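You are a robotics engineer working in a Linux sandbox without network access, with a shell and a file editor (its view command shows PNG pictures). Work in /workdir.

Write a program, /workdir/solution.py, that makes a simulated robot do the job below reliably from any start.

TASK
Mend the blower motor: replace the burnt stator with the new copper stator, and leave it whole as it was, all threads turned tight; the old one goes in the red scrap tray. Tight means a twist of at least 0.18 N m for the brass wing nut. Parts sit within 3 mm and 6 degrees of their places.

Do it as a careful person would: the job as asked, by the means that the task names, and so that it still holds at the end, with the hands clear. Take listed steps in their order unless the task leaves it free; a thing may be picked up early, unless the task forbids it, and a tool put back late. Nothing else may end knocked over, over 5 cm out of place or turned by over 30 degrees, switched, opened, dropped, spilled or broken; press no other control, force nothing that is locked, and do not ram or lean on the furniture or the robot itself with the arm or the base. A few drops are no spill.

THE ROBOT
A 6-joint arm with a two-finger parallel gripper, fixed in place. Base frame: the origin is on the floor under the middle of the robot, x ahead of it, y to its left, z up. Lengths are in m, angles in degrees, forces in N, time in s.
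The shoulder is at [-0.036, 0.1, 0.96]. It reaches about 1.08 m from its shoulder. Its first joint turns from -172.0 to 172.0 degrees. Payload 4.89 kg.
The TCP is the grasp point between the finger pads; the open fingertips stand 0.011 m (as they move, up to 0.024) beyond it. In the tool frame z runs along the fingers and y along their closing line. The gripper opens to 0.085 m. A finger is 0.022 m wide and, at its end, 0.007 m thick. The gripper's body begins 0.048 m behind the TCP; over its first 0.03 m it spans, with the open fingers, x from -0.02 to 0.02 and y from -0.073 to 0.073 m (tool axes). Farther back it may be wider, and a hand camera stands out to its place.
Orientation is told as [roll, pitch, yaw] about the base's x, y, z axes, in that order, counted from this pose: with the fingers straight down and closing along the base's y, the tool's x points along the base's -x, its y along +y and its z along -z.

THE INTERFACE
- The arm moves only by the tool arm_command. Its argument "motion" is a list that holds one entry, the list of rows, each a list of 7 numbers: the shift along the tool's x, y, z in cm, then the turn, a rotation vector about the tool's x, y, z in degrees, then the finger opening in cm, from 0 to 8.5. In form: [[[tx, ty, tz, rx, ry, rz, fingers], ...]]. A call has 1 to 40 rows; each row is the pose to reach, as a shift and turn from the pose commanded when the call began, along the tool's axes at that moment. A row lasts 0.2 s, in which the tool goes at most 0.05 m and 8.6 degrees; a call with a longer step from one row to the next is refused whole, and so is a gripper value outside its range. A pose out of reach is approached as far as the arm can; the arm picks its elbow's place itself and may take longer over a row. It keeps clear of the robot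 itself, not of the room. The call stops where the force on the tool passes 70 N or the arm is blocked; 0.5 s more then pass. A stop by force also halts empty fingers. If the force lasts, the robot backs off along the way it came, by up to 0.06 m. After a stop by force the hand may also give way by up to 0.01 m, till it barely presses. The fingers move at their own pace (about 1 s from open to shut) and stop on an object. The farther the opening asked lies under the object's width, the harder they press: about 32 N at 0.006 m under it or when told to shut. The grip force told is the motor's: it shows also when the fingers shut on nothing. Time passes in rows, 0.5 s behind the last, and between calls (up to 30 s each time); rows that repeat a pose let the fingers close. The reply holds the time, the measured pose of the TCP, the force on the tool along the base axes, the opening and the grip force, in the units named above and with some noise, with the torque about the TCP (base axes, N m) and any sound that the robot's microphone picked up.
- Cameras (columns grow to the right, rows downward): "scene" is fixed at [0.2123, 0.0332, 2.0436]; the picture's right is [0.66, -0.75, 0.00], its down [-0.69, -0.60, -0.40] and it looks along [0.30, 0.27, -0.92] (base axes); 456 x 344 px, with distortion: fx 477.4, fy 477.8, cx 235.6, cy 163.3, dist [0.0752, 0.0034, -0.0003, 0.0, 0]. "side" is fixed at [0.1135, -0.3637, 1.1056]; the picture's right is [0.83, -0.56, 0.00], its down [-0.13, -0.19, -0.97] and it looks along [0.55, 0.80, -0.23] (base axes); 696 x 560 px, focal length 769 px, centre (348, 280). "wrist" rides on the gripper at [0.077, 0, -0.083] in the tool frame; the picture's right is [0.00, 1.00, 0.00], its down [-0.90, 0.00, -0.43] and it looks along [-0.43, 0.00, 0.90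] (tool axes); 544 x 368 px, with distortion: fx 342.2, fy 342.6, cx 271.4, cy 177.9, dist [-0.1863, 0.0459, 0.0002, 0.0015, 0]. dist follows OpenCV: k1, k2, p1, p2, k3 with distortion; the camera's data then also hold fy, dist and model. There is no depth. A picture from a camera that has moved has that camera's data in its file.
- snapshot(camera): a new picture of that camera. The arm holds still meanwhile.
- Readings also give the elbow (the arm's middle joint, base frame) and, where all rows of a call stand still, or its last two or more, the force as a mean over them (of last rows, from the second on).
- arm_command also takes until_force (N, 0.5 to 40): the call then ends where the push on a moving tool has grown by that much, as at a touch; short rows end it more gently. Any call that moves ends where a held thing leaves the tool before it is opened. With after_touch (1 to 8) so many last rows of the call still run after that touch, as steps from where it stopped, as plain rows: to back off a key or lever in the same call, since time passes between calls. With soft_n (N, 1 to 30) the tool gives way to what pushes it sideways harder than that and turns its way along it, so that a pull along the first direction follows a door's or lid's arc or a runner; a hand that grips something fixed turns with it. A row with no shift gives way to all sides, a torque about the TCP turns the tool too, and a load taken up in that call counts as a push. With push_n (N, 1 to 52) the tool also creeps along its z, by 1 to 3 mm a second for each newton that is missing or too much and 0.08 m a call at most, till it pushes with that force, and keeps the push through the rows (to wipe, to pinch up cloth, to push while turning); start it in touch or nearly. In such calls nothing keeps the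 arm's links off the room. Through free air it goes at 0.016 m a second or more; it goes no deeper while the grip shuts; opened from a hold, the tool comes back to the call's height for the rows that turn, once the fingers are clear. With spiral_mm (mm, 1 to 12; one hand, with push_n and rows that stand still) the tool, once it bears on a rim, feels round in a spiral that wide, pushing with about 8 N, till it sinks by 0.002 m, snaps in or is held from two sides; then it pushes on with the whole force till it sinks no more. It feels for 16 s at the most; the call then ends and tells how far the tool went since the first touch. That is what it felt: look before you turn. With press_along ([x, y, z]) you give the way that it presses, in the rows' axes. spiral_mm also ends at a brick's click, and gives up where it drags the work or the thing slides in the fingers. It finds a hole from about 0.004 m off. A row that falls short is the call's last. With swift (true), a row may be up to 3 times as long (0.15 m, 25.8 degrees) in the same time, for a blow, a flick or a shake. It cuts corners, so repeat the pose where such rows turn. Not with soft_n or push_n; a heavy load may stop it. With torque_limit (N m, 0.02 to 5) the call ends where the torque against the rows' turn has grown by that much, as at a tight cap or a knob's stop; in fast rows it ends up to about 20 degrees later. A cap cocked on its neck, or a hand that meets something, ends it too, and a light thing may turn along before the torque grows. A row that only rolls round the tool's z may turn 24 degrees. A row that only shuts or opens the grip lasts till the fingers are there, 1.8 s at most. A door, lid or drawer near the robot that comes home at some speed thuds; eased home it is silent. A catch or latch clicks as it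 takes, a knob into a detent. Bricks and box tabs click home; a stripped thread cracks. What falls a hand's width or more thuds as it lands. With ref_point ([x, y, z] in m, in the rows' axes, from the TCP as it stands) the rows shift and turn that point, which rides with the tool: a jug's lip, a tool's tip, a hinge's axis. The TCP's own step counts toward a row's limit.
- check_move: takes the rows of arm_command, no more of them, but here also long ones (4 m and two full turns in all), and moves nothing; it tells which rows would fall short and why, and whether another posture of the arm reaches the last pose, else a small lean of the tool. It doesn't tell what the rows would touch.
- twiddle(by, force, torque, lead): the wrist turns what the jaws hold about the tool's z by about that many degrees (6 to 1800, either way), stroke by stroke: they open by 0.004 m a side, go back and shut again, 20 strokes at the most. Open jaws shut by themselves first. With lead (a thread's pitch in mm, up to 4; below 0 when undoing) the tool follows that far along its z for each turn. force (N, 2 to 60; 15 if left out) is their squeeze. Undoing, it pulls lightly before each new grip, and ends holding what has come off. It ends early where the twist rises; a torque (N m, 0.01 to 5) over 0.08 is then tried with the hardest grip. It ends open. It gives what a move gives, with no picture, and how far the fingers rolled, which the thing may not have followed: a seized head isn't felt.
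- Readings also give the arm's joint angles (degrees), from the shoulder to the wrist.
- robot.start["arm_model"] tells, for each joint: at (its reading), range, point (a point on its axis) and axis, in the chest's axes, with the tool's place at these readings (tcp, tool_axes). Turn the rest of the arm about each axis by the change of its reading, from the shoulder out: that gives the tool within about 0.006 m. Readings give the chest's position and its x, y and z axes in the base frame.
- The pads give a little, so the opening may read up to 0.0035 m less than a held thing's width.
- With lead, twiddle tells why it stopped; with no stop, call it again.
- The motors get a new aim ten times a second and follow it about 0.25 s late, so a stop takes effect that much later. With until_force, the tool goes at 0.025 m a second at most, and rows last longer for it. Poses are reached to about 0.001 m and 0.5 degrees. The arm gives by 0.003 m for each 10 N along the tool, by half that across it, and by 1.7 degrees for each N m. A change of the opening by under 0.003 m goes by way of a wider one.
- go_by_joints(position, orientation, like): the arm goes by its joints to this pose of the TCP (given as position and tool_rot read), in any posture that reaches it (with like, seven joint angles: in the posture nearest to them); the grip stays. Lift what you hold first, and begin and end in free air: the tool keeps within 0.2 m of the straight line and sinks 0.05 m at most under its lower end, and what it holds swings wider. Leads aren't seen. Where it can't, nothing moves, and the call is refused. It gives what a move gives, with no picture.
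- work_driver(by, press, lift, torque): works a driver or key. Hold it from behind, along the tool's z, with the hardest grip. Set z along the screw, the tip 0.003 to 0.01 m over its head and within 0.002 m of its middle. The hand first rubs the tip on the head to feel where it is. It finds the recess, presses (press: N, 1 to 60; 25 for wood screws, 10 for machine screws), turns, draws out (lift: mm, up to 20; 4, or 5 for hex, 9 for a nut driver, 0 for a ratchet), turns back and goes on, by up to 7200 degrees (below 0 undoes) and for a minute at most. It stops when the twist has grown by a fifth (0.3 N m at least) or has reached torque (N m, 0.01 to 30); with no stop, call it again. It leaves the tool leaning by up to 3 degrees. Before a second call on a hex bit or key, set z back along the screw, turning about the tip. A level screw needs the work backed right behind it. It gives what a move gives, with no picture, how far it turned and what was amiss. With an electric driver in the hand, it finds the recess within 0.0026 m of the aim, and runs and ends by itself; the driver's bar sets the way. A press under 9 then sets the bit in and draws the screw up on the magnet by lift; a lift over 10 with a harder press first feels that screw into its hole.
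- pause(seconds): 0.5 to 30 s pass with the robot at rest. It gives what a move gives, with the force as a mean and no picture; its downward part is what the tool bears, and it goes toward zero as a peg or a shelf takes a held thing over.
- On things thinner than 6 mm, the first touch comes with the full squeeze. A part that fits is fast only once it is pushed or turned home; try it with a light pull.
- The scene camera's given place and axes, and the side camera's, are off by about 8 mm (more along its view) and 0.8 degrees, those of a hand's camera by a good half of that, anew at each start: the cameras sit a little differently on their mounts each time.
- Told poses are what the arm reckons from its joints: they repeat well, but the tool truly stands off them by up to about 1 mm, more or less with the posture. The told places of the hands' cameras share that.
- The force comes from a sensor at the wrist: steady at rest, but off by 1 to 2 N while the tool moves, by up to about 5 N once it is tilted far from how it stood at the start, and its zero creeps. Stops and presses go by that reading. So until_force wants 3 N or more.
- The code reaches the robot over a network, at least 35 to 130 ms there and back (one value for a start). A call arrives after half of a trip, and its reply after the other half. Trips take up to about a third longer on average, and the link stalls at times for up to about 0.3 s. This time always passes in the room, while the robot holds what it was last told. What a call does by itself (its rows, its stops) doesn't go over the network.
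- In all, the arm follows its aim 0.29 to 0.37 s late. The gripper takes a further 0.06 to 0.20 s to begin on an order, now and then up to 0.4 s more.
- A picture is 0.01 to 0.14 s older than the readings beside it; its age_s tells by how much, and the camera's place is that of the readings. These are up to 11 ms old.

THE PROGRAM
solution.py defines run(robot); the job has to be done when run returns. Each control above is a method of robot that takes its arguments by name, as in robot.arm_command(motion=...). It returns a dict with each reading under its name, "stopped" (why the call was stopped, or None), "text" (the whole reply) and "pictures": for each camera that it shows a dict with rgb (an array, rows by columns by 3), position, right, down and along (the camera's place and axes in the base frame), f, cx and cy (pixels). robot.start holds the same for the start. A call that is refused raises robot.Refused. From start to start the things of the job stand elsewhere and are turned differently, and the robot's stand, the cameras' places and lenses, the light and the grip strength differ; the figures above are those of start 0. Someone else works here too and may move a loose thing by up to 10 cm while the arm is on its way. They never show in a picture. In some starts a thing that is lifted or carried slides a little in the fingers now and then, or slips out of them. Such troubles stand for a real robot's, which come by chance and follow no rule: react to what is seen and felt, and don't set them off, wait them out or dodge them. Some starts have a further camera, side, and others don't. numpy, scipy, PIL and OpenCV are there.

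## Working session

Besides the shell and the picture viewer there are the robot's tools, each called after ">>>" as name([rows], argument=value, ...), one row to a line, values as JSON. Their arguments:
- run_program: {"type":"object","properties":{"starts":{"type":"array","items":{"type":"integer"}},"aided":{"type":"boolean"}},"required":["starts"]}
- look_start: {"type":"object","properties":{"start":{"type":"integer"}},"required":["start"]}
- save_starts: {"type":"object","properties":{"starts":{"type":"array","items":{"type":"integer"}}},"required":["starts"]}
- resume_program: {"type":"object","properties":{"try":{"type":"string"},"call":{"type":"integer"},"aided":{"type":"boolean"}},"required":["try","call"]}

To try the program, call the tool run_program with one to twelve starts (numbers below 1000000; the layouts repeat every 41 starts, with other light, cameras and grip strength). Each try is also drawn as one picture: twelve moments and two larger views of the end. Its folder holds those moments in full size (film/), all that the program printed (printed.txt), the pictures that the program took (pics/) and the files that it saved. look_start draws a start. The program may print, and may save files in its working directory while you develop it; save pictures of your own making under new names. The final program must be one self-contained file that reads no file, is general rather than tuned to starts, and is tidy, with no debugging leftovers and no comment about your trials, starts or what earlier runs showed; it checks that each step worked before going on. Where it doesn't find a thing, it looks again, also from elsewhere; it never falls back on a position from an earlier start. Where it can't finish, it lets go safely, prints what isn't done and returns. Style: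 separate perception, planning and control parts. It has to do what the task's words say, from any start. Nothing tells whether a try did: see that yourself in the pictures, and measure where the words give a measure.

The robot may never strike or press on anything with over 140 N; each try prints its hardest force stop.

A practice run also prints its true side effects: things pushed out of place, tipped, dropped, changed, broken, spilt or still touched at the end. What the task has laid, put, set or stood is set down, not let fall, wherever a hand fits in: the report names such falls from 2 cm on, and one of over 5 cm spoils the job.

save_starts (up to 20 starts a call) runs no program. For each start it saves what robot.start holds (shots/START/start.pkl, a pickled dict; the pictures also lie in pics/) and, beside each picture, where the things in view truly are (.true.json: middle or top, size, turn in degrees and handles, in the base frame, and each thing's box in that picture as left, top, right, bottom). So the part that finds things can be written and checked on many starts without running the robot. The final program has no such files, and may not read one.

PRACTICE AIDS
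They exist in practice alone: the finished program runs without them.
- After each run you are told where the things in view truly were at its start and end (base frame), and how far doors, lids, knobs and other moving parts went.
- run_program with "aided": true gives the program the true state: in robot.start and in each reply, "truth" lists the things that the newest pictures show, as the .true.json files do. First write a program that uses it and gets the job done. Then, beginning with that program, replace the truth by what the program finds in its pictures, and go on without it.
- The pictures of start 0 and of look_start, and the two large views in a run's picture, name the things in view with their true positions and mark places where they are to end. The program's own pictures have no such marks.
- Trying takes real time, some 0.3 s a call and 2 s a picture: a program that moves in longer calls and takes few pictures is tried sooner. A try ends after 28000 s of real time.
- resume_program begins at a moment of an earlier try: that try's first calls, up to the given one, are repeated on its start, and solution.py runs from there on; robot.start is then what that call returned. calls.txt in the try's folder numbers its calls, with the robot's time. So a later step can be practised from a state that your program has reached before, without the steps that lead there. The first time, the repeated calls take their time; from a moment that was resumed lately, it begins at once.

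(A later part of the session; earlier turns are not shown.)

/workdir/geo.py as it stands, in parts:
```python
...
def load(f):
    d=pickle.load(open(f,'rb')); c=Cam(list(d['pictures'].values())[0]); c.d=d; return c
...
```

```bash
cd /workdir && cat src/p2_perception.py
```

```text
# ======================================================================================
# Perception: cameras, colours, and the poses of things from their outlines
# ======================================================================================

def sample(image, pixels):
    """Bilinear lookup at an array of pixel positions."""
    grid = np.asarray(pixels, np.float32)
    if not grid.size:
        return np.zeros(grid.shape[:-1] + image.shape[2:], image.dtype)
    flat = grid.reshape(-1, grid.shape[-2], 2) if grid.ndim > 1 else grid[None, None]
    values = cv2.remap(image, flat, None, cv2.INTER_LINEAR)
    return values.reshape(grid.shape[:-1] + image.shape[2:])


def ramp(values, zero, one):
    return np.clip((values - zero) / (one - zero), 0, 1)


OPPONENT = np.float32([[0.4, 1.0, 0.5], [0.4, -1.0, 0.5], [0.2, 0.0, -1.0]])


class Tones:
    """How well each pixel fits each material, judged against the bench's own colour."""

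    def __init__(self, rgb, usable):
        logs = np.log(rgb + 6)
        red, blue, light = logs[..., 0] - logs[..., 1], logs[..., 2] - logs[..., 1], logs[..., 1]
        tan = (usable > 0) & (abs(red - 0.15) < 0.14) & (abs(blue + 0.36) < 0.18) & (light > 4)
        base = [np.median(c[tan]) if tan.sum() > 500 else usual
                for c, usual in ((red, 0.14), (blue, -0.34), (light, 5))]
        red, blue, light = red - base[0], blue - base[1], light - base[2]
        self.light = light
        self.bench = (ramp(abs(red - 0.02), 0.16, 0.08) * ramp(abs(blue + 0.03), 0.2, 0.12)
                      * ramp(light, -1.3, -0.9))
        self.plate = ramp(red, -0.21, -0.28) * ramp(blue, 0.25, 0.33) * ramp(light, 0.4, 0.1)
        self.steel = (ramp(red, -0.27, -0.21) * ramp(red, 0, -0.06) * ramp(blue, 0.08, 0.17)
                      * ramp(light, -0.9, -0.5))
        self.brass = ramp(blue, -0.12, -0.28) * ramp(red, 0.36, 0.26)
        self.copper = ramp(red, 0.25, 0.42) * ramp(blue, 0, -0.14)
        self.red = ramp(red, 0.35, 0.55) * ramp(blue, -0.08, 0.06)
        self.burnt = (ramp(light, -0.6, -0.95) * ramp(red, -0.27, -0.19) * ramp(red, 0.22, 0.1)
                      * ramp(blue, -0.08, 0.05))


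class View:
    """A picture with its camera; `mount` corrects the camera's told place and axes."""

    def __init__(self, picture, mount=np.zeros(6), hand=None):
        self.rgb = np.ascontiguousarray(picture["rgb"])
        self.focal = np.array([picture["f"], picture.get("fy", picture["f"])])
        self.centre = np.array([picture["cx"], picture["cy"]])
        self.distortion = np.array(picture.get("dist", np.zeros(5)), float)
        axes = np.array([picture["right"], picture["down"], picture["along"]]).T
        self.told = Pose(picture["position"], Rotation.from_matrix(axes).as_matrix())
        self.pose = self.mounted(mount)
        self.hand = hand
        self.open = np.ones(self.rgb.shape[:2], np.float32)
        self.open[[0, 1, -2, -1]] = self.open[:, [0, 1, -2, -1]] = 0
        if hand is not None:
            fingers = Body(Shape(hand.shape.solids[:6]), hand.pose)
            self.open *= 1 - cv2.dilate(self.silhouette(fingers), np.ones((5, 5)))
        self.smooth = cv2.GaussianBlur(self.rgb.astype(np.float32), (0, 0), 0.7)
        self.contrast = self.smooth @ OPPONENT
        self.tones = Tones(self.smooth, self.open)

    def mounted(self, mount):
        return self.told @ Pose(mount[:3], turn(mount[3:]))

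    def project(self, points, pose=None):
        local = (pose or self.pose).local(points)
        depth = np.maximum(local[..., 2], 1e-3)
        x, y = np.clip(local[..., 0] / depth, -1.4, 1.4), np.clip(local[..., 1] / depth, -1.4, 1.4)
        k1, k2, p1, p2, k3 = self.distortion
        r = x * x + y * y
        gain = 1 + r * (k1 + r * (k2 + r * k3))
        bent = np.stack([x * gain + 2 * p1 * x * y + p2 * (r + 2 * x * x),
                         y * gain + 2 * p2 * x * y + p1 * (r + 2 * y * y)], axis=-1)
        return bent * self.focal + self.centre

    def rays(self, pixels):
        bent = ((np.asarray(pixels, float) - self.centre) / self.focal).reshape(-1, 1, 2)
        flat = cv2.undistortPointsIter(bent, np.eye(3), self.distortion, None, None, (1, 12, 0))
        return unit(np.c_[flat[:, 0], np.ones(len(flat))]) @ self.pose.R.T

    def on_level(self, pixels, z):
        rays = self.rays(pixels)
        return self.pose.p + rays * ((z - self.pose.p[2]) / np.minimum(rays[:, 2], -1e-3))[:, None]

    def scale(self, point):
        """Pixels per metre at a point."""
        return self.focal[0] / np.linalg.norm(point - self.pose.p)

    def silhouette(self, body):
        mask = np.zeros(self.rgb.shape[:2], np.uint8)
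        for solid in body.shape.solids:
            pixels = self.project(body.pose @ np.vstack([solid.corners, solid.edges[:, :3]]))
            cv2.fillConvexPoly(mask, cv2.convexHull(np.int32(pixels * 8)), 1, shift=3)
        return mask


def depth(view, rays, bodies):
    """How far each ray goes before it meets one of the bodies."""
    nearest = np.full(len(rays), np.inf)
    for body in bodies:
        offset = body.middle - view.pose.p
        if len(rays) and (offset @ offset - (rays @ offset) ** 2).min() < body.shape.radius ** 2:
            nearest = np.minimum(nearest, body.hits(view.pose.p, rays).min(axis=0))
    return nearest


def visible_outline(view, body, others=()):
    """The body's edge points in sight (own frame), and the edges' normals in the picture."""
    outline = body.shape.outline(body.pose.local(view.pose.p))
    outline = outline[sample(view.open, view.project(body.pose @ outline[:, :3])) > 0.5]
    rays = body.pose @ outline[:, :3] - view.pose.p
    outline = outline[depth(view, unit(rays), [body, *others]) > np.linalg.norm(rays, axis=1) - 5e-4]
    points = outline[:, :3]
    along = unit(view.project(body.pose @ (points + 0.0003 * outline[:, 3:]))
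                 - view.project(body.pose @ points))
    return points, np.c_[-along[:, 1], along[:, 0]]


def edge_offsets(view, pixels, normals, reach):
    """For each outline pixel: how far along its normal the best edge lies, and its weight."""
    span = math.ceil(2 * reach) + 3
    steps = np.arange(-span, span + 1) / 2
    profile = sample(view.contrast, pixels[:, None] + normals[:, None] * steps[:, None])
    slope = np.linalg.norm(profile[:, 2:] - profile[:, :-2], axis=-1)
    slope /= profile[..., 0].mean(axis=1, keepdims=True) + 30
    left, middle, right = slope[:, :-2], slope[:, 1:-1], slope[:, 2:]
    steps = steps[2:-2]
    strength = middle ** 2 / (middle ** 2 + 0.05 ** 2) * ((middle >= left) & (middle > right))
    best = np.argmax(np.sqrt(middle) * strength * np.exp(-(steps / reach) ** 2), axis=1)
    pick = np.arange(len(pixels)), best
    curve = np.minimum(left[pick] - 2 * middle[pick] + right[pick], -1e-6)
    return steps[best] + np.clip((left[pick] - right[pick]) / curve / 4, -0.5, 0.5), strength[pick]


def slack(across, up, tilt, yaw):
    """The expected errors of a pose: three shifts and three turns."""
    return np.array([across, across, up, tilt, tilt, yaw])


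MOUNT_SLACK = slack(0.005, 0.008, 0.5, 0.5)


def align(views, body, errors, others=(), reach=0.003, mount=None, axes=np.eye(3)):
    """Moves a body, within its expected errors, until its outline lies on the pictures' edges.

    With `mount`, the camera's mounting is fitted too.
    Returns the pose, the share of the outline that found an edge, and the mounting.
    """
    scales = np.r_[errors, [] if mount is None else MOUNT_SLACK]
    state = np.zeros(len(scales))

    def unpack(values):
        values = values * scales
        pose = body.moved(axes @ values[:3], axes @ values[3:6])
        return pose, None if mount is None else mount + values[6:]

    def pixels_at(values, outlines):
        pose, fitted = unpack(values)
        return [view.project(pose @ points, None if fitted is None else view.mounted(fitted))
                for view, (points, _) in zip(views, outlines)]

    share = 0.0
    for stage, fraction in enumerate((1, 0.7, 0.5, 0.3, 0.2, 0.1)):
        pose, fitted = unpack(state)
        if fitted is not None:
            for view in views:
                view.pose = view.mounted(fitted)
        if stage % 2 == 0:
            outlines = [visible_outline(view, Body(body.shape, pose), others) for view in views]
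        normals = np.vstack([normal for _, normal in outlines])
        if len(normals) < 12:
            return pose, 0.0, fitted
        pixels = pixels_at(state, outlines)
        reaches = [max(1.5, fraction * reach * view.scale(pose.p)) for view in views]
        found = [edge_offsets(view, at, normal, limit)
                 for view, at, (_, normal), limit in zip(views, pixels, outlines, reaches) if len(at)]
        offsets, weights = (np.concatenate(part) for part in zip(*found))
        origin = np.vstack(pixels)
        slopes = np.array([np.sum((np.vstack(pixels_at(state + step, outlines)) - origin) * normals, 1)
                           for step in np.eye(len(state)) * 0.01]).T / 0.01
        change = np.zeros(len(state))
        for _ in range(4):
            misses = offsets - slopes @ change
            trust = 0.25 * weights / (1 + (misses / (0.4 * np.mean(reaches))) ** 2)
            change = np.linalg.solve((slopes.T * trust) @ slopes + np.eye(len(state)),
                                     (slopes.T * trust) @ offsets - state)
        state = state + change
        share = float(np.mean(weights * (abs(offsets - slopes @ change) < 1)))
    pose, fitted = unpack(state)
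    return pose, share, fitted


def level_grid(centre, half, cell):
    steps = np.arange(-half, half + cell / 2, cell)
    xs, ys = np.meshgrid(centre[0] + steps, centre[1] + steps)
    return np.stack([xs, ys, np.full_like(xs, centre[2])], axis=-1)


def ring_mean(image, inner, outer):
    """The mean over a ring round each pixel; radii in pixels."""
    r = np.hypot(*np.mgrid[-int(outer):int(outer) + 1, -int(outer):int(outer) + 1])
    kernel = ((r >= inner) & (r <= outer)).astype(np.float32)
    return cv2.filter2D(image, -1, kernel / kernel.sum(), borderType=cv2.BORDER_CONSTANT)


def peaks(score, spacing, floor, most):
    """Rows and columns of the highest local maxima."""
    size = 2 * int(spacing) + 1
    rows, columns = np.nonzero((score >= cv2.dilate(score, np.ones((size, size)))) & (score > floor))
    order = np.argsort(-score[rows, columns])[:most]
    return rows[order], columns[order]


def motor_hints(view, bench_z, cell=0.006):
    """Places where a steel drum stands on a blue plate on the bench, likeliest first."""
    grid = level_grid((0, 0, bench_z), 1.15, cell)
    low, high = view.project(grid), view.project(grid + NUT_SEAT * Z)
    plate = ring_mean(sample(view.tones.plate * view.open, low), 0.045 / cell, 0.08 / cell)
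    steel = ring_mean(sample(view.tones.steel * view.open, high), 0, 0.038 / cell)
    bench = ring_mean(sample(view.tones.bench * view.open, low), 0.1 / cell, 0.15 / cell)
    return grid[peaks(np.minimum(plate, 0.45) * steel * bench ** 2, 0.08 / cell, 0.015, 3)]


def vent_rings(view, centre, half):
    """Poses of a shield whose ring of vents is seen near a point, the fullest ring first."""
    cell = VENT_RADIUS / 5
    pixels = view.project(level_grid(centre, half, cell))
    light = sample(view.tones.light, pixels)
    darkness = ring_mean(light, 6.5, 8.5) - ring_mean(light, 0, 3.5)
    darkness *= ring_mean(sample(view.tones.steel * view.open, pixels), 7, 9) > 0.4
    rows, columns = peaks(darkness, 5, 0.35, 40)
    dots, rings = np.c_[columns, rows] * cell, {}
    gaps = np.linalg.norm(dots[:, None] - dots, axis=-1)
    spacing = np.linalg.norm(VENTS[1] - VENTS[0])
    for b in range(len(dots)):
        for a, c in itertools.permutations(np.nonzero(abs(gaps[b] / spacing - 1) < 0.4)[0], 2):
            first, second = dots[b] - dots[a], dots[c] - dots[b]
            if not 22 < wrap(heading(second) - heading(first)) < 72:
                continue
            pairs = {0: a, 1: b, 2: c}
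            for k in (3, 7, 4, 6, 5):
                plane = np.c_[VENTS[:, :2], np.ones(8)]
                affine = np.linalg.lstsq(plane[list(pairs)], dots[list(pairs.values())], rcond=None)[0]
                misses = np.linalg.norm(dots - plane[k] @ affine, axis=1)
                if misses.min() < 0.2 * spacing and misses.argmin() not in pairs.values():
                    pairs[k] = misses.argmin()
            if len(pairs) >= 5:
                rings[frozenset(pairs.values())] = pairs
    poses = []
    for pairs in sorted(rings.values(), key=len, reverse=True)[:4]:
        chosen = list(pairs.values())
        rays = view.rays(pixels[rows[chosen], columns[chosen]]) @ view.pose.R
        _, turns, shifts, _ = cv2.solvePnPGeneric(
            VENTS[list(pairs)] * (1, 1, 0), rays[:, :2] / rays[:, 2:], np.eye(3), None,
            flags=cv2.SOLVEPNP_IPPE)
        poses += [view.pose @ Pose(shift.ravel(), cv2.Rodrigues(vector)[0]) @ Pose(-SHIELD_FACE * Z)
                  for vector, shift in zip(turns, shifts) if np.isfinite(vector).all()]
    return poses


def find_motor(view, hint):
    """The closed motor near a hint, with its x axis to the robot's right; None if not seen."""
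    rim = np.array([(x, y, PLATE_TOP) for x in np.linspace(-0.072, 0.072, 9)
                    for y in np.linspace(-0.052, 0.052, 7)])
    best, best_share = None, 0.4
    for ring in vent_rings(view, hint + NUT_SEAT * Z, 0.15):
        origin = ring @ (SHIELD_FACE * Z) - NUT_SEAT * Z
        poses = [Pose.standing(origin, ring.yaw + 45 * k) for k in range(4)]
        blue = [sample(view.tones.plate, view.project(pose @ rim)).mean() for pose in poses]
        if ring.tilt > 15 or max(blue) < 0.25:
            continue
        body = Body(CLOSED_MOTOR, poses[np.argmax(blue)])
        pose, share, _ = align([view], body, slack(0.006, 0.01, 1, 3), reach=0.004)
        if share > best_share:
            best, best_share = pose, share
    if best is not None and best.R[:, 1] @ best.p < 0:
        best = best.turned(180 * Z)
    return best


def calibrate(sightings):
    """The motor's pose and the hand camera's mounting, from (view, motor as seen there) pairs."""
    marks = np.vstack([VENTS + SHIELD_SEAT * Z, SCREWS])
    first = Pose.standing(sightings[0][1].p, sightings[0][1].yaw)

    def pose_of(values):
        return first.shifted(values[6:9] / 100).turned(values[9] * Z)

    def misses(values):
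        points = pose_of(values) @ marks
        return np.concatenate([values[:6] / 2] + [
            np.ravel(view.project(points, view.mounted(values[:6] * MOUNT_SLACK))
                     - view.project(seen @ marks)) for view, seen in sightings])

    values = least_squares(misses, np.zeros(10), loss="soft_l1").x
    motor, mount = pose_of(values), values[:6] * MOUNT_SLACK
    return align([view for view, _ in sightings], Body(CLOSED_MOTOR, motor),
                 slack(0.005, 0.005, 0, 2), reach=0.0012, mount=mount)


def bare_bench(view):
    """Where a picture shows nothing but the bench's top."""
    light = view.tones.light
    flat = cv2.dilate(light, np.ones((3, 3))) - cv2.erode(light, np.ones((3, 3))) < 0.16
    return np.float32((view.tones.bench * view.open > 0.5) & flat)


class Patch:
    """The part of a picture round a point, sampled coarsely, for comparing with a model."""

    def __init__(self, view, kind, point, others, margin):
        self.view, self.kind = view, kind
        scale = view.scale(point) * 1.15
        self.step = max(1.0, kind.shape.radius * scale / 20)
        self.border = math.ceil(margin * scale / self.step)
        half = math.ceil(kind.shape.radius * scale / self.step) + self.border
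        offsets = np.arange(-half, half + 1) * self.step
        self.centre = view.project(point)
        pixels = self.centre + np.stack(np.meshgrid(offsets, offsets), axis=-1)
        self.rays = view.rays(pixels).reshape(*pixels.shape[:2], 3)
        front = depth(view, self.rays.reshape(-1, 3), others).reshape(pixels.shape[:2])
        self.seen = sample(view.open, pixels) * (front > np.linalg.norm(point - view.pose.p) - 0.004)
        self.tone = sample(getattr(view.tones, kind.tone), pixels) * self.seen

    def match(self, pose):
        """The pose, slid level to where its colour overlaps best, and that overlap (0 to 1)."""
        size = len(self.rays) - 2 * self.border
        inner = self.rays[self.border:self.border + size, self.border:self.border + size]
        body = Body(self.kind.shape, pose)
        hits = body.hits(self.view.pose.p, inner.reshape(-1, 3))
        shown = np.isin(hits.argmin(axis=0), self.kind.tinted) & np.isfinite(hits.min(axis=0))
        model = np.float32(shown).reshape(size, size)
        whole = cv2.dilate(np.float32(np.isfinite(hits.min(axis=0))).reshape(size, size),
                           np.ones((9, 9)))
        shared, area, around = (cv2.matchTemplate(np.float32(image), mask, cv2.TM_CCORR) for image, mask
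                                in ((self.tone, model), (self.seen, model), (self.tone, whole)))
        overlap = shared / (np.maximum(area, 0.5 * model.sum()) + around - shared + 1)
        row, column = np.unravel_index(overlap.argmax(), overlap.shape)
        pixel = self.view.project(body.middle) + (np.array([column, row]) - self.border) * self.step
        shift = self.view.on_level(pixel, body.middle[2])[0] - body.middle
        return pose.shifted(shift), float(overlap.max())


@dataclass
class Sighting:
    pose: Pose
    overlap: float
    edges: float

    @property
    def score(self):
        return self.overlap + 0.5 * self.edges


def resting(shape, foot, tilt, yaw, spin=0.0):
    """The pose of a shape with its middle over a point and its lowest corner level with it."""
    R = turn(yaw * Z) @ turn(tilt * X) @ turn(spin * Z)
    middle = R @ shape.middle
    return Pose(foot - (middle[0], middle[1], (shape.corners @ R[2]).min()), R)


def judge(view, kind, pose, others, errors, reach=0.002):
    """Fits a pose to the picture's edges and tells how well it agrees."""
    pose, edges, _ = align([view], Body(kind.shape, pose), errors, others, reach)
    return Sighting(pose, Patch(view, kind, pose @ kind.shape.middle, others, 0).match(pose)[1], edges)


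def colour_hints(view, kind, bench, most=3):
    """Pixels where a patch of the kind's colour lies over the bench."""
    level = bench.motor.p + kind.shape.middle[2] * Z
    cell = kind.shape.radius / 6
    grid = level_grid(np.r_[view.on_level(view.centre, level[2])[0, :2], level[2]], 0.42, cell)
    pixels = view.project(grid)
    tone = sample(getattr(view.tones, kind.tone) * view.open, pixels) * bench.covers(grid)
    rays = unit(grid[tone > 0.1] - view.pose.p)
    tone[tone > 0.1] *= np.isinf(depth(view, rays, bench.lookalikes(kind)))
    return pixels[peaks(ring_mean(tone, 0, 5), 5, 0.05, most)]


def find(view, kind, bench, others):
    """All sightings of a kind of thing in a picture, the best first."""
    sightings = []
    for pixel in colour_hints(view, kind, bench):
        guesses = []
        for level in bench.supports(view, pixel, kind):
            foot = view.on_level(pixel, level + kind.shape.middle[2])[0] * (1, 1, 0) + level * Z
            patch = Patch(view, kind, foot + kind.shape.middle[2] * Z, others, 0.6 * kind.shape.radius)
            for tilt in kind.tilts:
                span = 360 if tilt else kind.period or 1
                matches = [patch.match(resting(kind.shape, foot, tilt, yaw))
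                           for yaw in np.arange(0, span, 15)]
                guesses.append((*max(matches, key=lambda match: match[1]), tilt))
        for pose, overlap, tilt in sorted(guesses, key=lambda guess: -guess[1] - 0.1 * (not guess[2]))[:3]:
            if overlap > 0.25:
                radius = kind.shape.radius
                errors = slack(0.002, 0.002 if tilt else 0.0003, 6 if tilt else 0, 8 if kind.period else 0)
                sightings.append(judge(view, kind, pose, others, errors, min(0.12 * radius, 0.005)))
    return sorted(sightings, key=lambda seen: -seen.score - 0.08 * (seen.pose.tilt < 1))
```

```bash
cd /workdir && cat src/p3_planning.py src/p4_control.py
```

```text
# ======================================================================================
# Planning: reach, clearance, grasps, parking places and paths
# ======================================================================================

FINGERS_DOWN = np.diag([-1.0, 1.0, -1.0])
ROLL_LIMIT = 165


def hand_pose(p, yaw, lean=(0, 0, 0)):
    """Fingers down, with the camera on the side opposite to `yaw`; then leant over."""
    return Pose(p, turn(lean) @ turn(yaw * Z) @ FINGERS_DOWN)


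def tips_at(point, yaw, width, lean=(0, 0, 0)):
    """The hand's pose with its fingertips, shut on a width, at a point."""
    hand = hand_pose(point, yaw, lean)
    return hand.shifted(-fingertip(width) * hand.axis)


def lean_and_yaw(hand):
    lean = swing(-Z, hand.axis)
    return lean, heading(-(turn(-lean) @ hand.R)[:, 0])


def read_pose(reply):
    axes = Rotation.from_euler("xyz", reply["tool_rot"], degrees=True).as_matrix()
    return Pose(reply["position"], axes @ FINGERS_DOWN)


class Kinematics:
    """The arm's geometry, read from its model."""

    def __init__(self, start):
        model = start["arm_model"]
        point, axis = np.array(model["point"]), np.array(model["axis"])
        tcp = np.array(model["tcp"])

        def between(a, b):
            return np.linalg.norm(np.cross(point[b] - point[a], unit(axis[a])))

        self.base = np.r_[point[0, :2], point[1, 2]] + start["chest position"]
        self.span = between(1, 3) + between(3, 4)
        self.sideways = (point[6] - point[0]) @ axis[1]
        self.wrist = between(6, 5)
        self.tool = abs((tcp - point[5]) @ axis[6])
        self.camera = read_pose(start).inverse @ View(start["pictures"]["wrist"]).pose

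    def swivel(self, p):
        """The first joint's angle with the wrist over a point."""
        offset = p - self.base
        return heading(offset) - math.degrees(
            math.asin(min(1, self.sideways / max(math.hypot(*offset[:2]), 1e-6))))

    def posture(self, hand):
        """Spare reach, the last joint's angle, and the middles of the wrist's housings."""
        third = hand.p - self.tool * hand.axis
        across = towards(self.swivel(third) + 90)
        back = unit(np.cross(across, hand.axis))
        second = third + self.wrist * back
        first = second - self.sideways * across
        roll = math.degrees(math.atan2(np.cross(back, hand.R[:, 0]) @ hand.axis, back @ hand.R[:, 0]))
        return self.span - np.linalg.norm(first - self.base), roll, np.array([first, second, third])

    def reaches(self, hand, spare=0.002):
        left, roll, _ = self.posture(hand)
        return spare <= left < 0.5 and abs(roll) <= ROLL_LIMIT

    def outward(self, p):
        return unit((p - self.base) * (1, 1, 0))

    def within_reach(self, hand, spare=0.004):
        """The pose, drawn in towards the robot as far as its reach demands."""
        for _ in range(4):
            lack = spare - self.posture(hand)[0]
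            if lack > 0:
                hand = hand.shifted(-1.05 * lack * self.outward(hand.p))
        return hand

    def viewpoint(self, target, distance, yaw=0.0, pitch=0.0):
        """A pose that has the hand camera look at a point; `yaw` counts from the way out to it."""
        yaw += heading(self.outward(target))
        hand = hand_pose((0, 0, 0), yaw, pitch * towards(yaw + 90))
        return self.within_reach(hand.shifted(target - hand @ self.camera @ (distance * Z)))

    def lean_to_reach(self, hand):
        """The least outward lean of the fingers that brings a pose within reach."""
        lack = max(0.0, 0.001 - self.posture(hand)[0])
        return np.cross(self.outward(hand.p), Z) * math.degrees(lack / (self.tool + 0.03))

    def path(self, start, goal, pace, turn_pace=8.0):
        """Rows from one pose to another, eased at both ends; the wrist keeps off its stop."""
        (lean_a, yaw_a), (lean_b, yaw_b) = lean_and_yaw(start), lean_and_yaw(goal)
        swivel_a, swivel_b = (self.swivel(pose.p - self.tool * pose.axis) for pose in (start, goal))
        roll = wrap(swivel_b - swivel_a) + wrap(yaw_b - swivel_b) - wrap(yaw_a - swivel_a)
        length = max(np.linalg.norm(goal.p - start.p) / pace,
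                     (abs(roll) + np.linalg.norm(lean_b - lean_a)) / turn_pace)
        count = math.ceil(length + 1.2) if length > 0.7 else 1
        speeds = np.minimum(1, 0.4 * np.minimum(np.arange(count) + 1, np.arange(count, 0, -1)))
        while speeds.sum() < length:
            speeds = np.insert(speeds, len(speeds) // 2, 1)
        return [hand_pose(start.p + s * (goal.p - start.p), yaw_a + s * roll,
                          lean_a + s * (lean_b - lean_a)) for s in np.cumsum(speeds) / speeds.sum()]


@lru_cache(maxsize=None)
def skin(shape):
    """Points on a shape's edges, a few millimetres apart."""
    points = np.vstack([np.vstack([solid.corners, solid.edges[:, :3]]) for solid in shape.solids])
    return points[np.unique(np.round(points / 0.004), axis=0, return_index=True)[1]]


def gap(first, second, enough=0.03):
    """The least distance between two bodies, if it is under `enough`."""
    least = enough
    for a, b in ((first, second), (second, first)):
        points = a.pose @ skin(a.shape)
        points = points[np.linalg.norm(points - b.middle, axis=1) < b.shape.radius + enough]
        if len(points):
            least = min(least, b.distance(points).min())
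    return least


LEAFLET = Shape([Slab([(0.148, 0), (0.32, 0), (0.32, 0.27), (0.265, 0.27)], Y, Z, -0.23, 0.23)])


class Workplace:
    """What is known of the bench and of the things on it."""

    CELL = 0.005

    def __init__(self, kinematics, motor):
        self.kinematics, self.motor = kinematics, motor
        self.bodies = {"base": Body(BASE, motor), "leaflet": Body(LEAFLET, motor)}
        self.grid = level_grid(motor.p, 0.45, self.CELL)
        self.bare = np.zeros(self.grid.shape[:2], bool)

    def note_bare_bench(self, view):
        self.bare |= sample(bare_bench(view), view.project(self.grid)) > 0.5

    def covers(self, points):
        """Whether points lie over the bench in front of the leaflet."""
        local = self.motor.local(points)
        return (abs(local[..., 0]) < 0.42) & (local[..., 1] > -0.2) & (local[..., 1] < 0.17)

    def lookalikes(self, kind):
        return []

    def supports(self, view, pixel, kind):
        """The heights at which a thing seen at a pixel may rest."""
        return [self.motor.p[2]]

    def others(self, *names):
        return [body for name, body in self.bodies.items() if name not in names]

    def clearance(self, hand, opening, without=(), load=None):
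        """The least gap from the hand and its load to other things; below 0 on a collision."""
        body = Body(hand_shape(round(opening, 3)), hand)
        housings = self.kinematics.posture(hand)[2]
        floor = min((hand @ body.shape.corners)[:, 2].min(), housings[:, 2].min() - 0.08)
        if floor < self.motor.p[2] + 0.001:
            return floor - self.motor.p[2] - 0.001
        movers = [body] + ([Body(load.shape, hand @ load.pose)] if load else [])
        return min(min(other.distance(housings).min() - 0.07, *(gap(m, other) for m in movers))
                   for other in self.others(*without))

    def clear_way(self, start, goal, opening, without=(), load=None, margin=0.005):
        rows = self.kinematics.path(start, goal, 0.012, 12)
        return all(self.kinematics.reaches(row, -0.001) and
                   self.clearance(row, opening, without, load) >= margin for row in rows)

    def route(self, start, goal, opening, without=(), load=None):
        """The lowest clear way found from one pose to another, as a list of poses, or None."""
        line = [start] + self.kinematics.path(start, goal, 0.005, 2)
        margin = min(0.008, *(self.clearance(end, opening, without, load) - 0.001
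                              for end in (start, goal)))
        ways = [[]]
        for lift in (0, 0.02, 0.045, 0.075, 0.11, 0.15):
            height = max(start.p[2], goal.p[2]) + lift
            for shares in ([0.5], [0.25], [0.75], [0], [1], [0, 0.6], [0.4, 1], [0, 1]):
                stops = [line[round(share * (len(line) - 1))] for share in shares]
                ways.append([self.kinematics.within_reach(stop.raised(height - stop.p[2]), 0.001)
                             for stop in stops])
        for way in ways:
            poses = [start, *way, goal]
            if all(self.clear_way(a, b, opening, without, load, margin)
                   for a, b in zip(poses, poses[1:])):
                return poses[1:]
        return None

    def open_spots(self, radius, without=()):
        """Points with bare bench all round, and how far that reaches."""
        room = cv2.distanceTransform(np.uint8(self.bare), cv2.DIST_L2, 5)[::2, ::2] * self.CELL
        spots, room = self.grid[::2, ::2][room > radius], room[room > radius]
        for body in self.others(*without):
            room = np.minimum(room, body.distance(spots + 0.006 * Z))
        return spots[room > radius], room[room > radius]

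    def parking_place(self, name, load, hand, lanes=()):
        """The hand's pose for standing its load near by on the bench, off the given lanes."""
        radius = np.linalg.norm(load.shape.corners[:, :2], axis=1).max()
        spots, room = self.open_spots(radius + 0.012, [name])
        part = hand @ load.pose
        cost = np.linalg.norm((spots - part.p)[:, :2], axis=1)
        cost += 2 * np.maximum(0, radius + 0.045 - room)
        cost += 2 * np.maximum(0, self.motor.local(spots)[:, 1])
        for start, end in lanes:
            way = (end - start)[:2]
            share = np.clip((spots - start)[:, :2] @ way / (way @ way), 0, 1)
            aside = np.linalg.norm((spots - start)[:, :2] - np.outer(share, way), axis=1)
            cost += np.maximum(0, radius + 0.07 - aside)
        level = part.turned(swing(part.axis, Z))
        for spot in spots[np.argsort(cost)]:
            for yaw in (0, 30, -30, 60, -60, 90, -90):
                goal = Pose(spot, level.R).turned(yaw * Z) @ load.pose.inverse
                if (self.kinematics.reaches(goal.raised(0.06), 0.012)
                        and self.clearance(goal, 0.04, [name]) > 0.012):
                    return goal
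        return None


# ======================================================================================
# Control: moving, feeling, gripping and turning
# ======================================================================================

class Stuck(Exception):
    """The job cannot go on."""


class Slipped(Exception):
    """The part has left the fingers."""


class Arm:
    """Keeps track of the commanded pose, which the rows of each call are counted from."""

    SQUEEZE = 0.006
    STIFFNESS_ALONG = 3300.0
    STIFFNESS_ACROSS = 6700.0

    def __init__(self, robot):
        self.robot = robot
        self.kinematics = Kinematics(robot.start)
        self.reply = robot.start
        self.aim = self.pose
        self.opening = min(self.width, WIDEST)
        self.held_width = None

    @property
    def pose(self):
        return read_pose(self.reply)

    @property
    def width(self):
        return self.reply["width"]

    def send(self, rows, **limits):
        """Runs (pose, opening) rows. Returns why they stopped early, if they did."""
        for first in range(0, len(rows), 40):
            batch, origin = rows[first:first + 40], self.aim
            motion = [[*(100 * origin.local(pose.p)), *turn_vector(origin.R.T @ pose.R), 100 * opening]
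                      for pose, opening in batch]
            self.reply = self.robot.arm_command(motion=[np.round(motion, 5).tolist()], **limits)
            self.aim, self.opening = batch[-1]
            stopped = self.reply["stopped"]
            if stopped or "push_n" in limits:
                self.aim = self.pose
            if self.held_width and self.width < self.held_width - min(0.003, self.held_width / 2):
                self.held_width = None
                raise Slipped
            if stopped:
                return stopped
        return None

    def move(self, *goals, opening=None, pace=0.04, settle=1):
        """Goes through free air by way of the given poses."""
        opening = self.opening if opening is None else opening
        poses = [self.aim]
        for goal in goals:
            poses += self.kinematics.path(poses[-1], goal, pace)
        poses += poses[-1:] * settle
        return not self.send([(pose, opening) for pose in poses[1:]])

    def feel(self, goal, force=4.0, pace=0.004):
        """Goes straight to a pose unless something is met. Returns whether it met something."""
        start = self.aim
        poses = self.kinematics.path(start, goal, pace)
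        if not self.send([(pose, self.opening) for pose in poses], until_force=force):
            return False
        way = unit(goal.p - start.p)
        if np.linalg.norm(np.cross(self.pose.p - start.p, way)) < 0.002:
            self.aim = Pose(start.p + way * ((self.pose.p - start.p) @ way), goal.R)
        return True

    def force(self):
        """The mean force on the tool at rest."""
        self.send([(self.aim, self.opening)] * 2)
        return np.array(self.reply.get("mean force", self.reply["wrist_force"]))

    def twist(self, readings=3):
        """The mean torque about the vertical at rest."""
        values = []
        for _ in range(readings):
            self.send([(self.aim, self.opening)])
            values.append(self.reply["torque"][2])
        return float(np.mean(values))

    def open(self, opening):
        self.held_width = None
        self.send([(self.aim, min(opening, WIDEST))])

    def grip(self, width, tolerance):
        """Closes on a thing of the given width. Returns whether it is held."""
        self.open(max(0.0, width - tolerance - self.SQUEEZE))
        if abs(self.width - width) <= tolerance and self.reply["finger_force"] > 8:
            self.held_width = self.width
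        return self.held_width is not None

    def look(self, mount):
        hand = Body(hand_shape(round(max(self.width, 0.0), 3)), self.pose)
        return View(self.robot.snapshot(camera="wrist")["pictures"]["wrist"], mount, hand)

    def look_from_above(self):
        return View(self.robot.snapshot(camera="scene")["pictures"]["scene"])


class NutTurner:
    """Turns a wing nut on its stud in half turns, letting go for the way back."""

    OPEN = 0.036
    STRADDLE = 0.009
    PLAY = 0.0008
    TORQUE = 0.27

    def __init__(self, arm, stud, wings):
        self.arm, self.stud = arm, np.array(stud, float)
        self.height = NUT_HUB + self.PLAY
        top = tips_at(self.stud + (self.height + THREAD_LENGTH + 0.003) * Z, 0, 0)
        self.lean = arm.kinematics.lean_to_reach(top)
        self.ahead = arm.kinematics.swivel(self.stud)
        self.wings = wings
        self.yaw = self.ahead + wrap(wings - self.ahead, 180)

    def hand(self, yaw=None, lift=0.0):
        return tips_at(self.stud + (self.height + lift) * Z, self.yaw if yaw is None else yaw,
                       WING_THICKNESS, self.lean)

    def sweep(self, by, opening, step=22.5):
        """Rows that turn the hand; with shut fingers, it follows the thread."""
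        count = math.ceil(abs(by) / step - 1e-6)
        rows = []
        for _ in range(count):
            self.yaw += by / count
            self.height += 0 if opening else THREAD_PITCH * by / count / 360
            rows.append((self.hand(), opening))
        return rows + [(self.hand(), opening)]

    def regrip(self, direction):
        """Rows that let go and take the wings again half a turn back."""
        rows = [(self.hand(), self.OPEN)] + self.sweep(-180 * direction, self.OPEN)
        return rows + [(self.hand(), 0.0)]

    def find_hub(self):
        """Lowers the fingers astride the wings onto the hub. Returns its height over the seat."""
        if not self.arm.feel(self.hand(lift=-0.004), force=3, pace=0.0015):
            return None
        pressed = max(0.0, self.arm.force()[2]) / Arm.STIFFNESS_ALONG
        tips = self.arm.pose @ (fingertip(self.arm.width) * Z)
        self.height = tips[2] + pressed - self.stud[2] + self.PLAY
        self.arm.move(self.hand())
        return self.height - self.PLAY - NUT_HUB

    def is_held_down(self):
        """Pulls at the gripped nut to see whether the thread holds it."""
        before = self.arm.force()[2]
        self.arm.move(self.hand(lift=0.0025))
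        held = self.arm.force()[2] < before - 3
        if held:
            self.arm.move(self.hand())
        return held
```

```bash
cd /workdir && cat dbg.py exS.py exA.py exB.py dev.py
```

```text
# ---- development harness (never part of the final file)
import pickle as _pk, traceback as _tb, time as _time
_LOG=open('log.txt','w'); _T0=_time.process_time()
np.set_printoptions(precision=4,suppress=True,linewidth=200)
def log(*a): print(*a,file=_LOG,flush=True)
def truth(name,reply=None):
    return [t for t in (reply or Spy.last).get('truth',[]) if name in t['name']]
class Spy:
    last=None; n=0; tag=''
    def __init__(s,r): s.r=r; s.start=r.start; s.Refused=r.Refused; s.tape=[('start',{},r.start)]; Spy.last=r.start; Spy.me=s
    def __getattr__(s,name):
        def f(**k):
            out=getattr(s.r,name)(**k); Spy.n+=1; s.tape.append((name,k,out,Spy.tag))
            if name=='snapshot': log(f'  {Spy.n} snap',k['camera'],Spy.tag)
            elif name!='check_move':
                Spy.last=out
                log(f'  {Spy.n} t{out["time_s"]:.0f}',len(k['motion'][0]) if 'motion' in k else name,{a:round(b,3) for a,b in k.items() if a!='motion' and np.isscalar(b)} or '',out['position'],out['tool_rot'],'F',out.get('mean force',out['wrist_force']),'Tz',out['torque'][2],'w',out['width'],out['finger_force'],(out['stopped'] or '')[:60],out.get('sound','') or '')
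            return out
        return f
def harness(body):
    def run(robot):
        spy=Spy(robot)
        try: body(spy)
        except Exception: log(_tb.format_exc()); print(_tb.format_exc()[-900:])
        finally:
            _pk.dump(spy.tape,open('tape.pkl','wb')); print('calls',Spy.n,'t',Spy.last.get('time_s'),'cpu %.0f'%(_time.process_time()-_T0))
    return run


def survey(arm):
    K=arm.kinematics; mount=np.zeros(6)
    hint=motor_hints(View(arm.robot.start['pictures']['scene']),0.735)[0]
    arm.move(K.viewpoint(hint+0.03*Z,0.45),opening=WIDEST); Spy.tag='over'; over=arm.look(mount)
    motor=find_motor(over,hint); S=[(over,motor)]; Spy.tag='cal'
    for yaw,pitch,side in ((0,0,0.06),(90,0,0),(0,25,0),(-90,0,0),(0,0,-0.06)):
        t=motor.p+0.075*Z+side*np.cross(Z,K.outward(motor.p))
        arm.move(K.viewpoint(t,0.21 if not pitch else 0.24,yaw,pitch)); v=arm.look(mount); m=find_motor(v,motor.p)
        if m is not None: S.append((v,m))
    motor,share,mount=calibrate(S); over.pose=over.mounted(mount)
    t=truth('shield')[0]; off=motor.p-[*t['centre'][:2],0.735]
    log('CAL',len(S),off*1000,wrap(motor.yaw-t['yaw']),share,mount)
    W=Workplace(K,motor); W.note_bare_bench(over)
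    return W,mount,off


def survey(arm):
    K=arm.kinematics; mount=np.zeros(6)
    hint=motor_hints(View(arm.robot.start['pictures']['scene']),0.735)[0]
    arm.move(K.viewpoint(hint+0.03*Z,0.45),opening=WIDEST); Spy.tag='over'; over=arm.look(mount)
    motor=find_motor(over,hint); S=[(over,motor)]; Spy.tag='cal'
    for yaw,pitch,side in ((0,0,0.06),(90,0,0),(0,25,0),(-90,0,0),(0,0,-0.06)):
        t=motor.p+0.075*Z+side*np.cross(Z,K.outward(motor.p))
        arm.move(K.viewpoint(t,0.21 if not pitch else 0.24,yaw,pitch)); v=arm.look(mount); m=find_motor(v,motor.p)
        if m is not None: S.append((v,m))
    motor,share,mount=calibrate(S); over.pose=over.mounted(mount)
    t=truth('shield')[0]; off=motor.p-[*t['centre'][:2],0.735]
    log('CAL',len(S),off*1000,wrap(motor.yaw-t['yaw']),share,mount)
    W=Workplace(K,motor); W.note_bare_bench(over)
    return W,mount,off
def body(robot):
    arm=Arm(robot); K=arm.kinematics
    W,mount,off=survey(arm); M=W.motor
    for side in SIDES:
        stud=M@np.array([side*STUD_SPACING,0,NUT_SEAT]); T=NutTurner(arm,stud,M.yaw); log('NUT',side,stud,T.lean)
        if T.yaw>T.ahead-20: T.yaw-=180
        arm.move(K.within_reach(T.hand(lift=0.045)),opening=T.STRADDLE); arm.move(T.hand(lift=0.012)); arm.force()
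        log('hub',T.find_hub())
        arm.send([(T.hand(),0)]); arm.force()
        for k in range(20):
            arm.send(T.sweep(180,0)); log('stroke',k,arm.pose.p-arm.aim.p,[ (t['centre'],t['yaw']) for t in truth('nut')])
            if k>=10 and not T.is_held_down(): break
            arm.send(T.regrip(1))
        Spy.tag='held'; arm.look(mount)
        arm.move(T.hand(lift=-0.001))
        for k in range(20):
            why=arm.send(T.sweep(-180,0,22.5 if k<9 else 5),torque_limit=0.08); log('back',k,why,[ (t['centre'],t['yaw']) for t in truth('nut')])
            if why: break
            arm.send(T.regrip(-1))
        log(arm.reply['text'])
        T.yaw=T.ahead+wrap(lean_and_yaw(arm.pose)[1]-T.ahead)
        for k in range(12):
            tw=arm.twist(); log('twist',round(T.yaw,1),tw,[ (t['centre'],t['yaw']) for t in truth('nut')])
            if tw>(0.27 if side==1 else 0.2): break
            arm.send(T.sweep(-3,0))
        arm.open(0.02); log('open twist',arm.twist()); arm.move(K.within_reach(T.hand(lift=0.05)))
run=harness(body)


def take_nut(arm,W,side):
    K=arm.kinematics; M=W.motor
    stud=M@np.array([side*STUD_SPACING,0,NUT_SEAT]); T=NutTurner(arm,stud,M.yaw)
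    if T.yaw>T.ahead-20: T.yaw-=180
    arm.move(K.within_reach(T.hand(lift=0.045)),opening=T.STRADDLE); arm.move(T.hand(lift=0.012))
    log('hub',T.find_hub()); arm.send([(T.hand(),0)])
    for k in range(20):
        arm.send(T.sweep(180,0))
        if k>=11 and not T.is_held_down(): break
        arm.send(T.regrip(1))
    arm.move(K.within_reach(T.hand(lift=0.014),0.001)); return T
def body(robot):
    arm=Arm(robot); K=arm.kinematics; rng=np.random.default_rng(int(abs(arm.pose.p[0])*1e4))
    W,mount,off=survey(arm); M=W.motor; z0=M.p[2]
    T=take_nut(arm,W,-1); Spy.tag='held0'; arm.look(mount)
    def nut():
        ts=[t for t in truth('nut') if np.linalg.norm(M.local(np.array(t['centre']))-[STUD_SPACING,0,0.102])>0.008]
        return ts[0] if ts else None
    for k in range(14):
        h=rng.choice([0.02,0.05,0.08,0.11]); spot=M@np.array([rng.uniform(-0.1,-0.05),rng.uniform(-0.12,-0.1),0])
        yaw=heading(K.outward(spot))+rng.uniform(-60,60) 
        arm.move(K.within_reach(hand_pose([*arm.aim.p[:2],z0+0.15],lean_and_yaw(arm.aim)[1])),hand_pose(spot+0.15*Z,yaw),hand_pose(spot+(h+0.034)*Z,yaw))
        Spy.tag='held'; arm.look(mount); arm.open(0.012); arm.open(0.05)
        arm.move(K.viewpoint(spot,0.3),opening=0.06); Spy.tag='far'; arm.look(mount); t=nut(); log('DROP',h,M.local(spot),t and (M.local(np.array(t['centre'])),t))
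        if t is None: break
        c=np.array(t['centre'])+off
        for yw,d,p in ((0,0.17,0),(70,0.17,0),(-60,0.17,20)):
            g=K.viewpoint(c,d,yw,p)
            if W.clearance(g,0.06)<0.02 or np.linalg.norm(M.local(g.p)[:2])<0.1: g=K.viewpoint(c,0.27,yw,p)
            arm.move(g); Spy.tag='near'; arm.look(mount)
        t=nut()
        if t is None: break
        c=np.array(t['centre'])+off; az=heading(K.outward(c)); up=t['tilt']<10
        yaw=az+wrap(t['yaw']+(0 if up else 90)-az,180); g=tips_at([*c[:2],c[2]+0.002 if up else max(z0+0.0015,c[2]-0.006)],yaw,0.003 if up else 0.03)
        W.bodies['shield']=Body(CLOSED_MOTOR,M)
        if W.clearance(g,0.045,[])<-0.002 and np.linalg.norm(M.local(c)[:2])<0.11: log('too near'); break
        arm.move(K.within_reach(g.raised(0.15)),opening=0.02 if up else 0.045); arm.move(g.raised(0.025)); Spy.tag='pre'; arm.look(mount); arm.feel(g); arm.open(0); log('GRIP',arm.width); Spy.tag='grip'; arm.look(mount)
        arm.move(g.raised(0.03)); log('after',nut())
        if arm.width<0.001: log('missed')
run=harness(body)
import sys,pickle,glob,time
sys.path.insert(0,'/workdir')
exec(''.join(open(f).read() for f in sorted(glob.glob('/workdir/src/p[0-9]_*.py'))))
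np.set_printoptions(precision=4,suppress=True,linewidth=170)
def draw(view,bodies,scale=3,crop=None,blockers=(),col=(0,255,0),plain=False):
    pts=[]
    for b in bodies:
        P,_=visible_outline(view,b,blockers); pts.append(view.project(b.pose@P))
    pts=np.vstack(pts) if pts else np.zeros((0,2))
    if crop is None: crop=(0,0,view.rgb.shape[1],view.rgb.shape[0])
    elif np.isscalar(crop):
        c=np.clip(view.project(bodies[0].middle),crop,np.array(view.rgb.shape[1::-1])-crop).astype(int); crop=(c[0]-crop,c[1]-crop,c[0]+crop,c[1]+crop)
    im=cv2.resize(view.rgb[crop[1]:crop[3],crop[0]:crop[2]],None,fx=scale,fy=scale,interpolation=cv2.INTER_CUBIC)
    if not plain:
      for p in pts: cv2.circle(im,tuple(np.round(((p-crop[:2]+0.5)*scale-0.5)*16).astype(int)),12 if scale>2 else 6,col,-1,cv2.LINE_AA,4)
    return im
def label(im,t): cv2.putText(im,t,(3,13),0,0.45,(255,255,0),1); return im
def save(name,ims,cols):
    H=max(i.shape[0] for i in ims); W=max(i.shape[1] for i in ims); cols=min(cols,len(ims))
    S=np.zeros((H*((len(ims)+cols-1)//cols),W*cols,3),np.uint8)
    for k,i in enumerate(ims): S[k//cols*H:k//cols*H+i.shape[0],k%cols*W:k%cols*W+i.shape[1]]=i if i.ndim==3 else i[...,None]
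    cv2.imwrite(name,S[:,:,::-1])
def oldview(f,mount=np.zeros(6)):
    d=pickle.load(open(f,'rb')); a=d['arm']
    hand=Body(hand_shape(round(a['width'],3)),Pose(a['position'],Rotation.from_euler('xyz',a['tool_rot'],degrees=True).as_matrix()@np.diag([-1,1,-1.])))
    name,pic=list(d['pictures'].items())[0]
    v=View(pic,mount,hand if name=='wrist' else None); v.d=d; v.T={t['name']:t for t in d.get('truth',[])}; return v
def tape(run):
    """yields (index, tag, View, truth list) for wrist snapshots, with the calibrated mount"""
    import re
    T=pickle.load(open(run+'/tape.pkl','rb')); L=open(run+'/log.txt').read()
    m=re.search(r'^CAL \d+ \[(.*?)\] (\S+) (\S+) \[(.*?)\]',L,re.M)
    off=np.array(m[1].split(),float)/1000; mount=np.array(m[4].split(),float)
    t=[t for t in T[0][2]['truth'] if 'shield' in t['name']][0]; M=Pose.standing(np.array([*t['centre'][:2],0.735])+off,t['yaw']+float(m[2]))
    last=T[0][2]; out=[]
    for i,e in enumerate(T[1:],1):
        if e[0]=='snapshot':
            if e[1]['camera']=='wrist': out.append((i,e[3],(lambda e=e,last=last: View(e[2]['pictures']['wrist'],mount,Body(hand_shape(round(max(0,last['width']),3)),read_pose(last)))),e[2].get('truth',[])))
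        elif e[0]!='check_move': last=e[2]
    return M,off,out
```

View /workdir/start0/pics/000_scene.png

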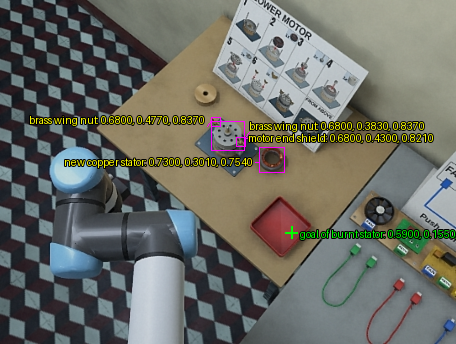

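View /workdir/start0/pics/000_side.png

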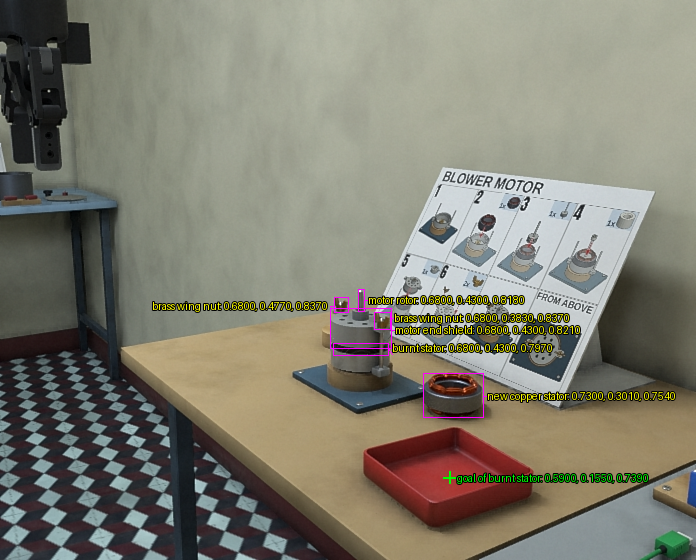

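```bash
cd /workdir && ls runs && ls runs/016_start* | head -80 && cat t9.py && cat shots/0/pics/000_scene.true.json | python3 -c "import json,sys; d=json.load(sys.stdin); [print(t) for t in (d if isinstance(d,list) else d.get('things',d))]"
```

```text
002_start1
004_start0
005_start0
006_start0
007_start0
008_start0
009_start0
010_start0
011_start0
012_start0
013_start0
014_start10
014_start13
014_start17
014_start2
014_start5
014_start8
015_start10
016_start10
016_start13
016_start17
016_start19
016_start2
016_start22
016_start25
016_start5
017_start0
017_start5
017_start8
018_start1
018_start12
018_start20
018_start24
018_start3
018_start7
runs/016_start10:
calls.txt
film
film.png
h1.pkl
h2.pkl
h3.pkl
h4.pkl
h5.pkl
h6.pkl
h7.pkl
log.txt
o.pkl
pics
printed.txt
s0.pkl
s1.pkl
s2.pkl
s3.pkl
s4.pkl
s5.pkl
s6.pkl
s7.pkl
sc.pkl
solution.py

runs/016_start13:
calls.txt
film
film.png
h1.pkl
h2.pkl
h3.pkl
h4.pkl
h5.pkl
h6.pkl
h7.pkl
log.txt
o.pkl
pics
printed.txt
s0.pkl
s1.pkl
s2.pkl
s3.pkl
s4.pkl
s5.pkl
s6.pkl
s7.pkl
sc.pkl
solution.py

runs/016_start17:
calls.txt
film
film.png
h0.pkl
h1.pkl
h2.pkl
h3.pkl
h4.pkl
h5.pkl
h6.pkl
h7.pkl
log.txt
o.pkl
pics
printed.txt
s0.pkl
s1.pkl
s2.pkl
s3.pkl
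s4.pkl
s5.pkl
s6.pkl
s7.pkl
sc.pkl
solution.py

runs/016_start19:
exec(open('dev.py').read())
K=Kinematics(pickle.load(open('shots/0/start.pkl','rb')))
ims=[]; E={}
for run in sorted(glob.glob('runs/018_*')):
    M,off,S=tape(run); W=Workplace(K,M); others=[Body(CLOSED_MOTOR,M)]; W.lookalikes=lambda k: others; n=0
    for i,tag,vf,tr in S:
        ts=[t for t in tr if 'nut' in t['name'] and t['centre'][2]<0.75]
        if tag in('far','near','pre') and ts and (ts[0]['tilt']>10 or i%3==0):
            v=vf(); t=ts[0]; t0=time.time(); F=find(v,WING_NUT,W,others); dt=time.time()-t0
            if not F: print(run,i,tag,'none',t['tilt']); continue
            f=F[0]; e=(f.pose@NUT.middle-t['centre']-off)*1000; dy=wrap(f.pose.yaw-t['yaw'],180)
            bad=np.linalg.norm(e[:2])>2 or abs(f.pose.tilt-t['tilt'])>8 or abs(dy)>6
            if bad or t['tilt']>10:
                print(run[9:],i,tag,t['tilt'],'->%.0f'%f.pose.tilt,e.round(1),'%.1f ov %.2f ed %.2f'%(dy,f.overlap,f.edges),'BAD'*int(bad))
                ims.append(label(draw(v,[Body(NUT,f.pose)],2,50,others),f'{run[14:]} {i}'))
            else: E.setdefault(tag,[]).append([*e[:2],dy,f.overlap,f.edges,dt,max([g.overlap for g in F if np.linalg.norm(g.pose.p-f.pose.p)>0.03]+[0])])
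for k,e in E.items(): e=np.array(e); print(k,len(e),'mean',e.mean(0).round(2),'sd',e.std(0).round(2),'min',e.min(0)[3:5].round(2),'false',e[:,6].max())
save('v/a.png',ims[:27],9)
{'name': 'new copper stator', 'centre': [0.73, 0.301, 0.754], 'size': [0.073, 0.073, 0.038], 'yaw': -39.0, 'tilt': 0, 'foot_top_z': [0.735, 0.773], 'box': [259, 147, 284, 172]}
{'name': 'motor rotor', 'centre': [0.68, 0.43, 0.818], 'size': [0.043, 0.043, 0.102], 'yaw': -90.0, 'tilt': 0, 'foot_top_z': [0.767, 0.869]}
{'name': 'motor end shield', 'centre': [0.68, 0.43, 0.821], 'size': [0.114, 0.081, 0.039], 'yaw': -90.0, 'tilt': 0, 'foot_top_z': [0.802, 0.841], 'box': [211, 121, 244, 150]}
{'name': 'brass wing nut', 'centre': [0.68, 0.477, 0.837], 'size': [0.03, 0.013, 0.017], 'yaw': -90.0, 'tilt': 0, 'foot_top_z': [0.829, 0.846], 'box': [211, 117, 220, 126]}
{'name': 'brass wing nut', 'centre': [0.68, 0.383, 0.837], 'size': [0.03, 0.013, 0.017], 'yaw': -90.0, 'tilt': 0, 'foot_top_z': [0.829, 0.846], 'box': [236, 137, 245, 146]}
{'name': 'burnt stator', 'centre': [0.68, 0.43, 0.797], 'size': [0.073, 0.073, 0.038], 'yaw': -90.0, 'tilt': 0, 'foot_top_z': [0.778, 0.816]}
{'name': 'motor scrap', 'top': [0.59, 0.155, 0.739], 'size': [0.119, 0.119], 'yaw': -94.0}
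```

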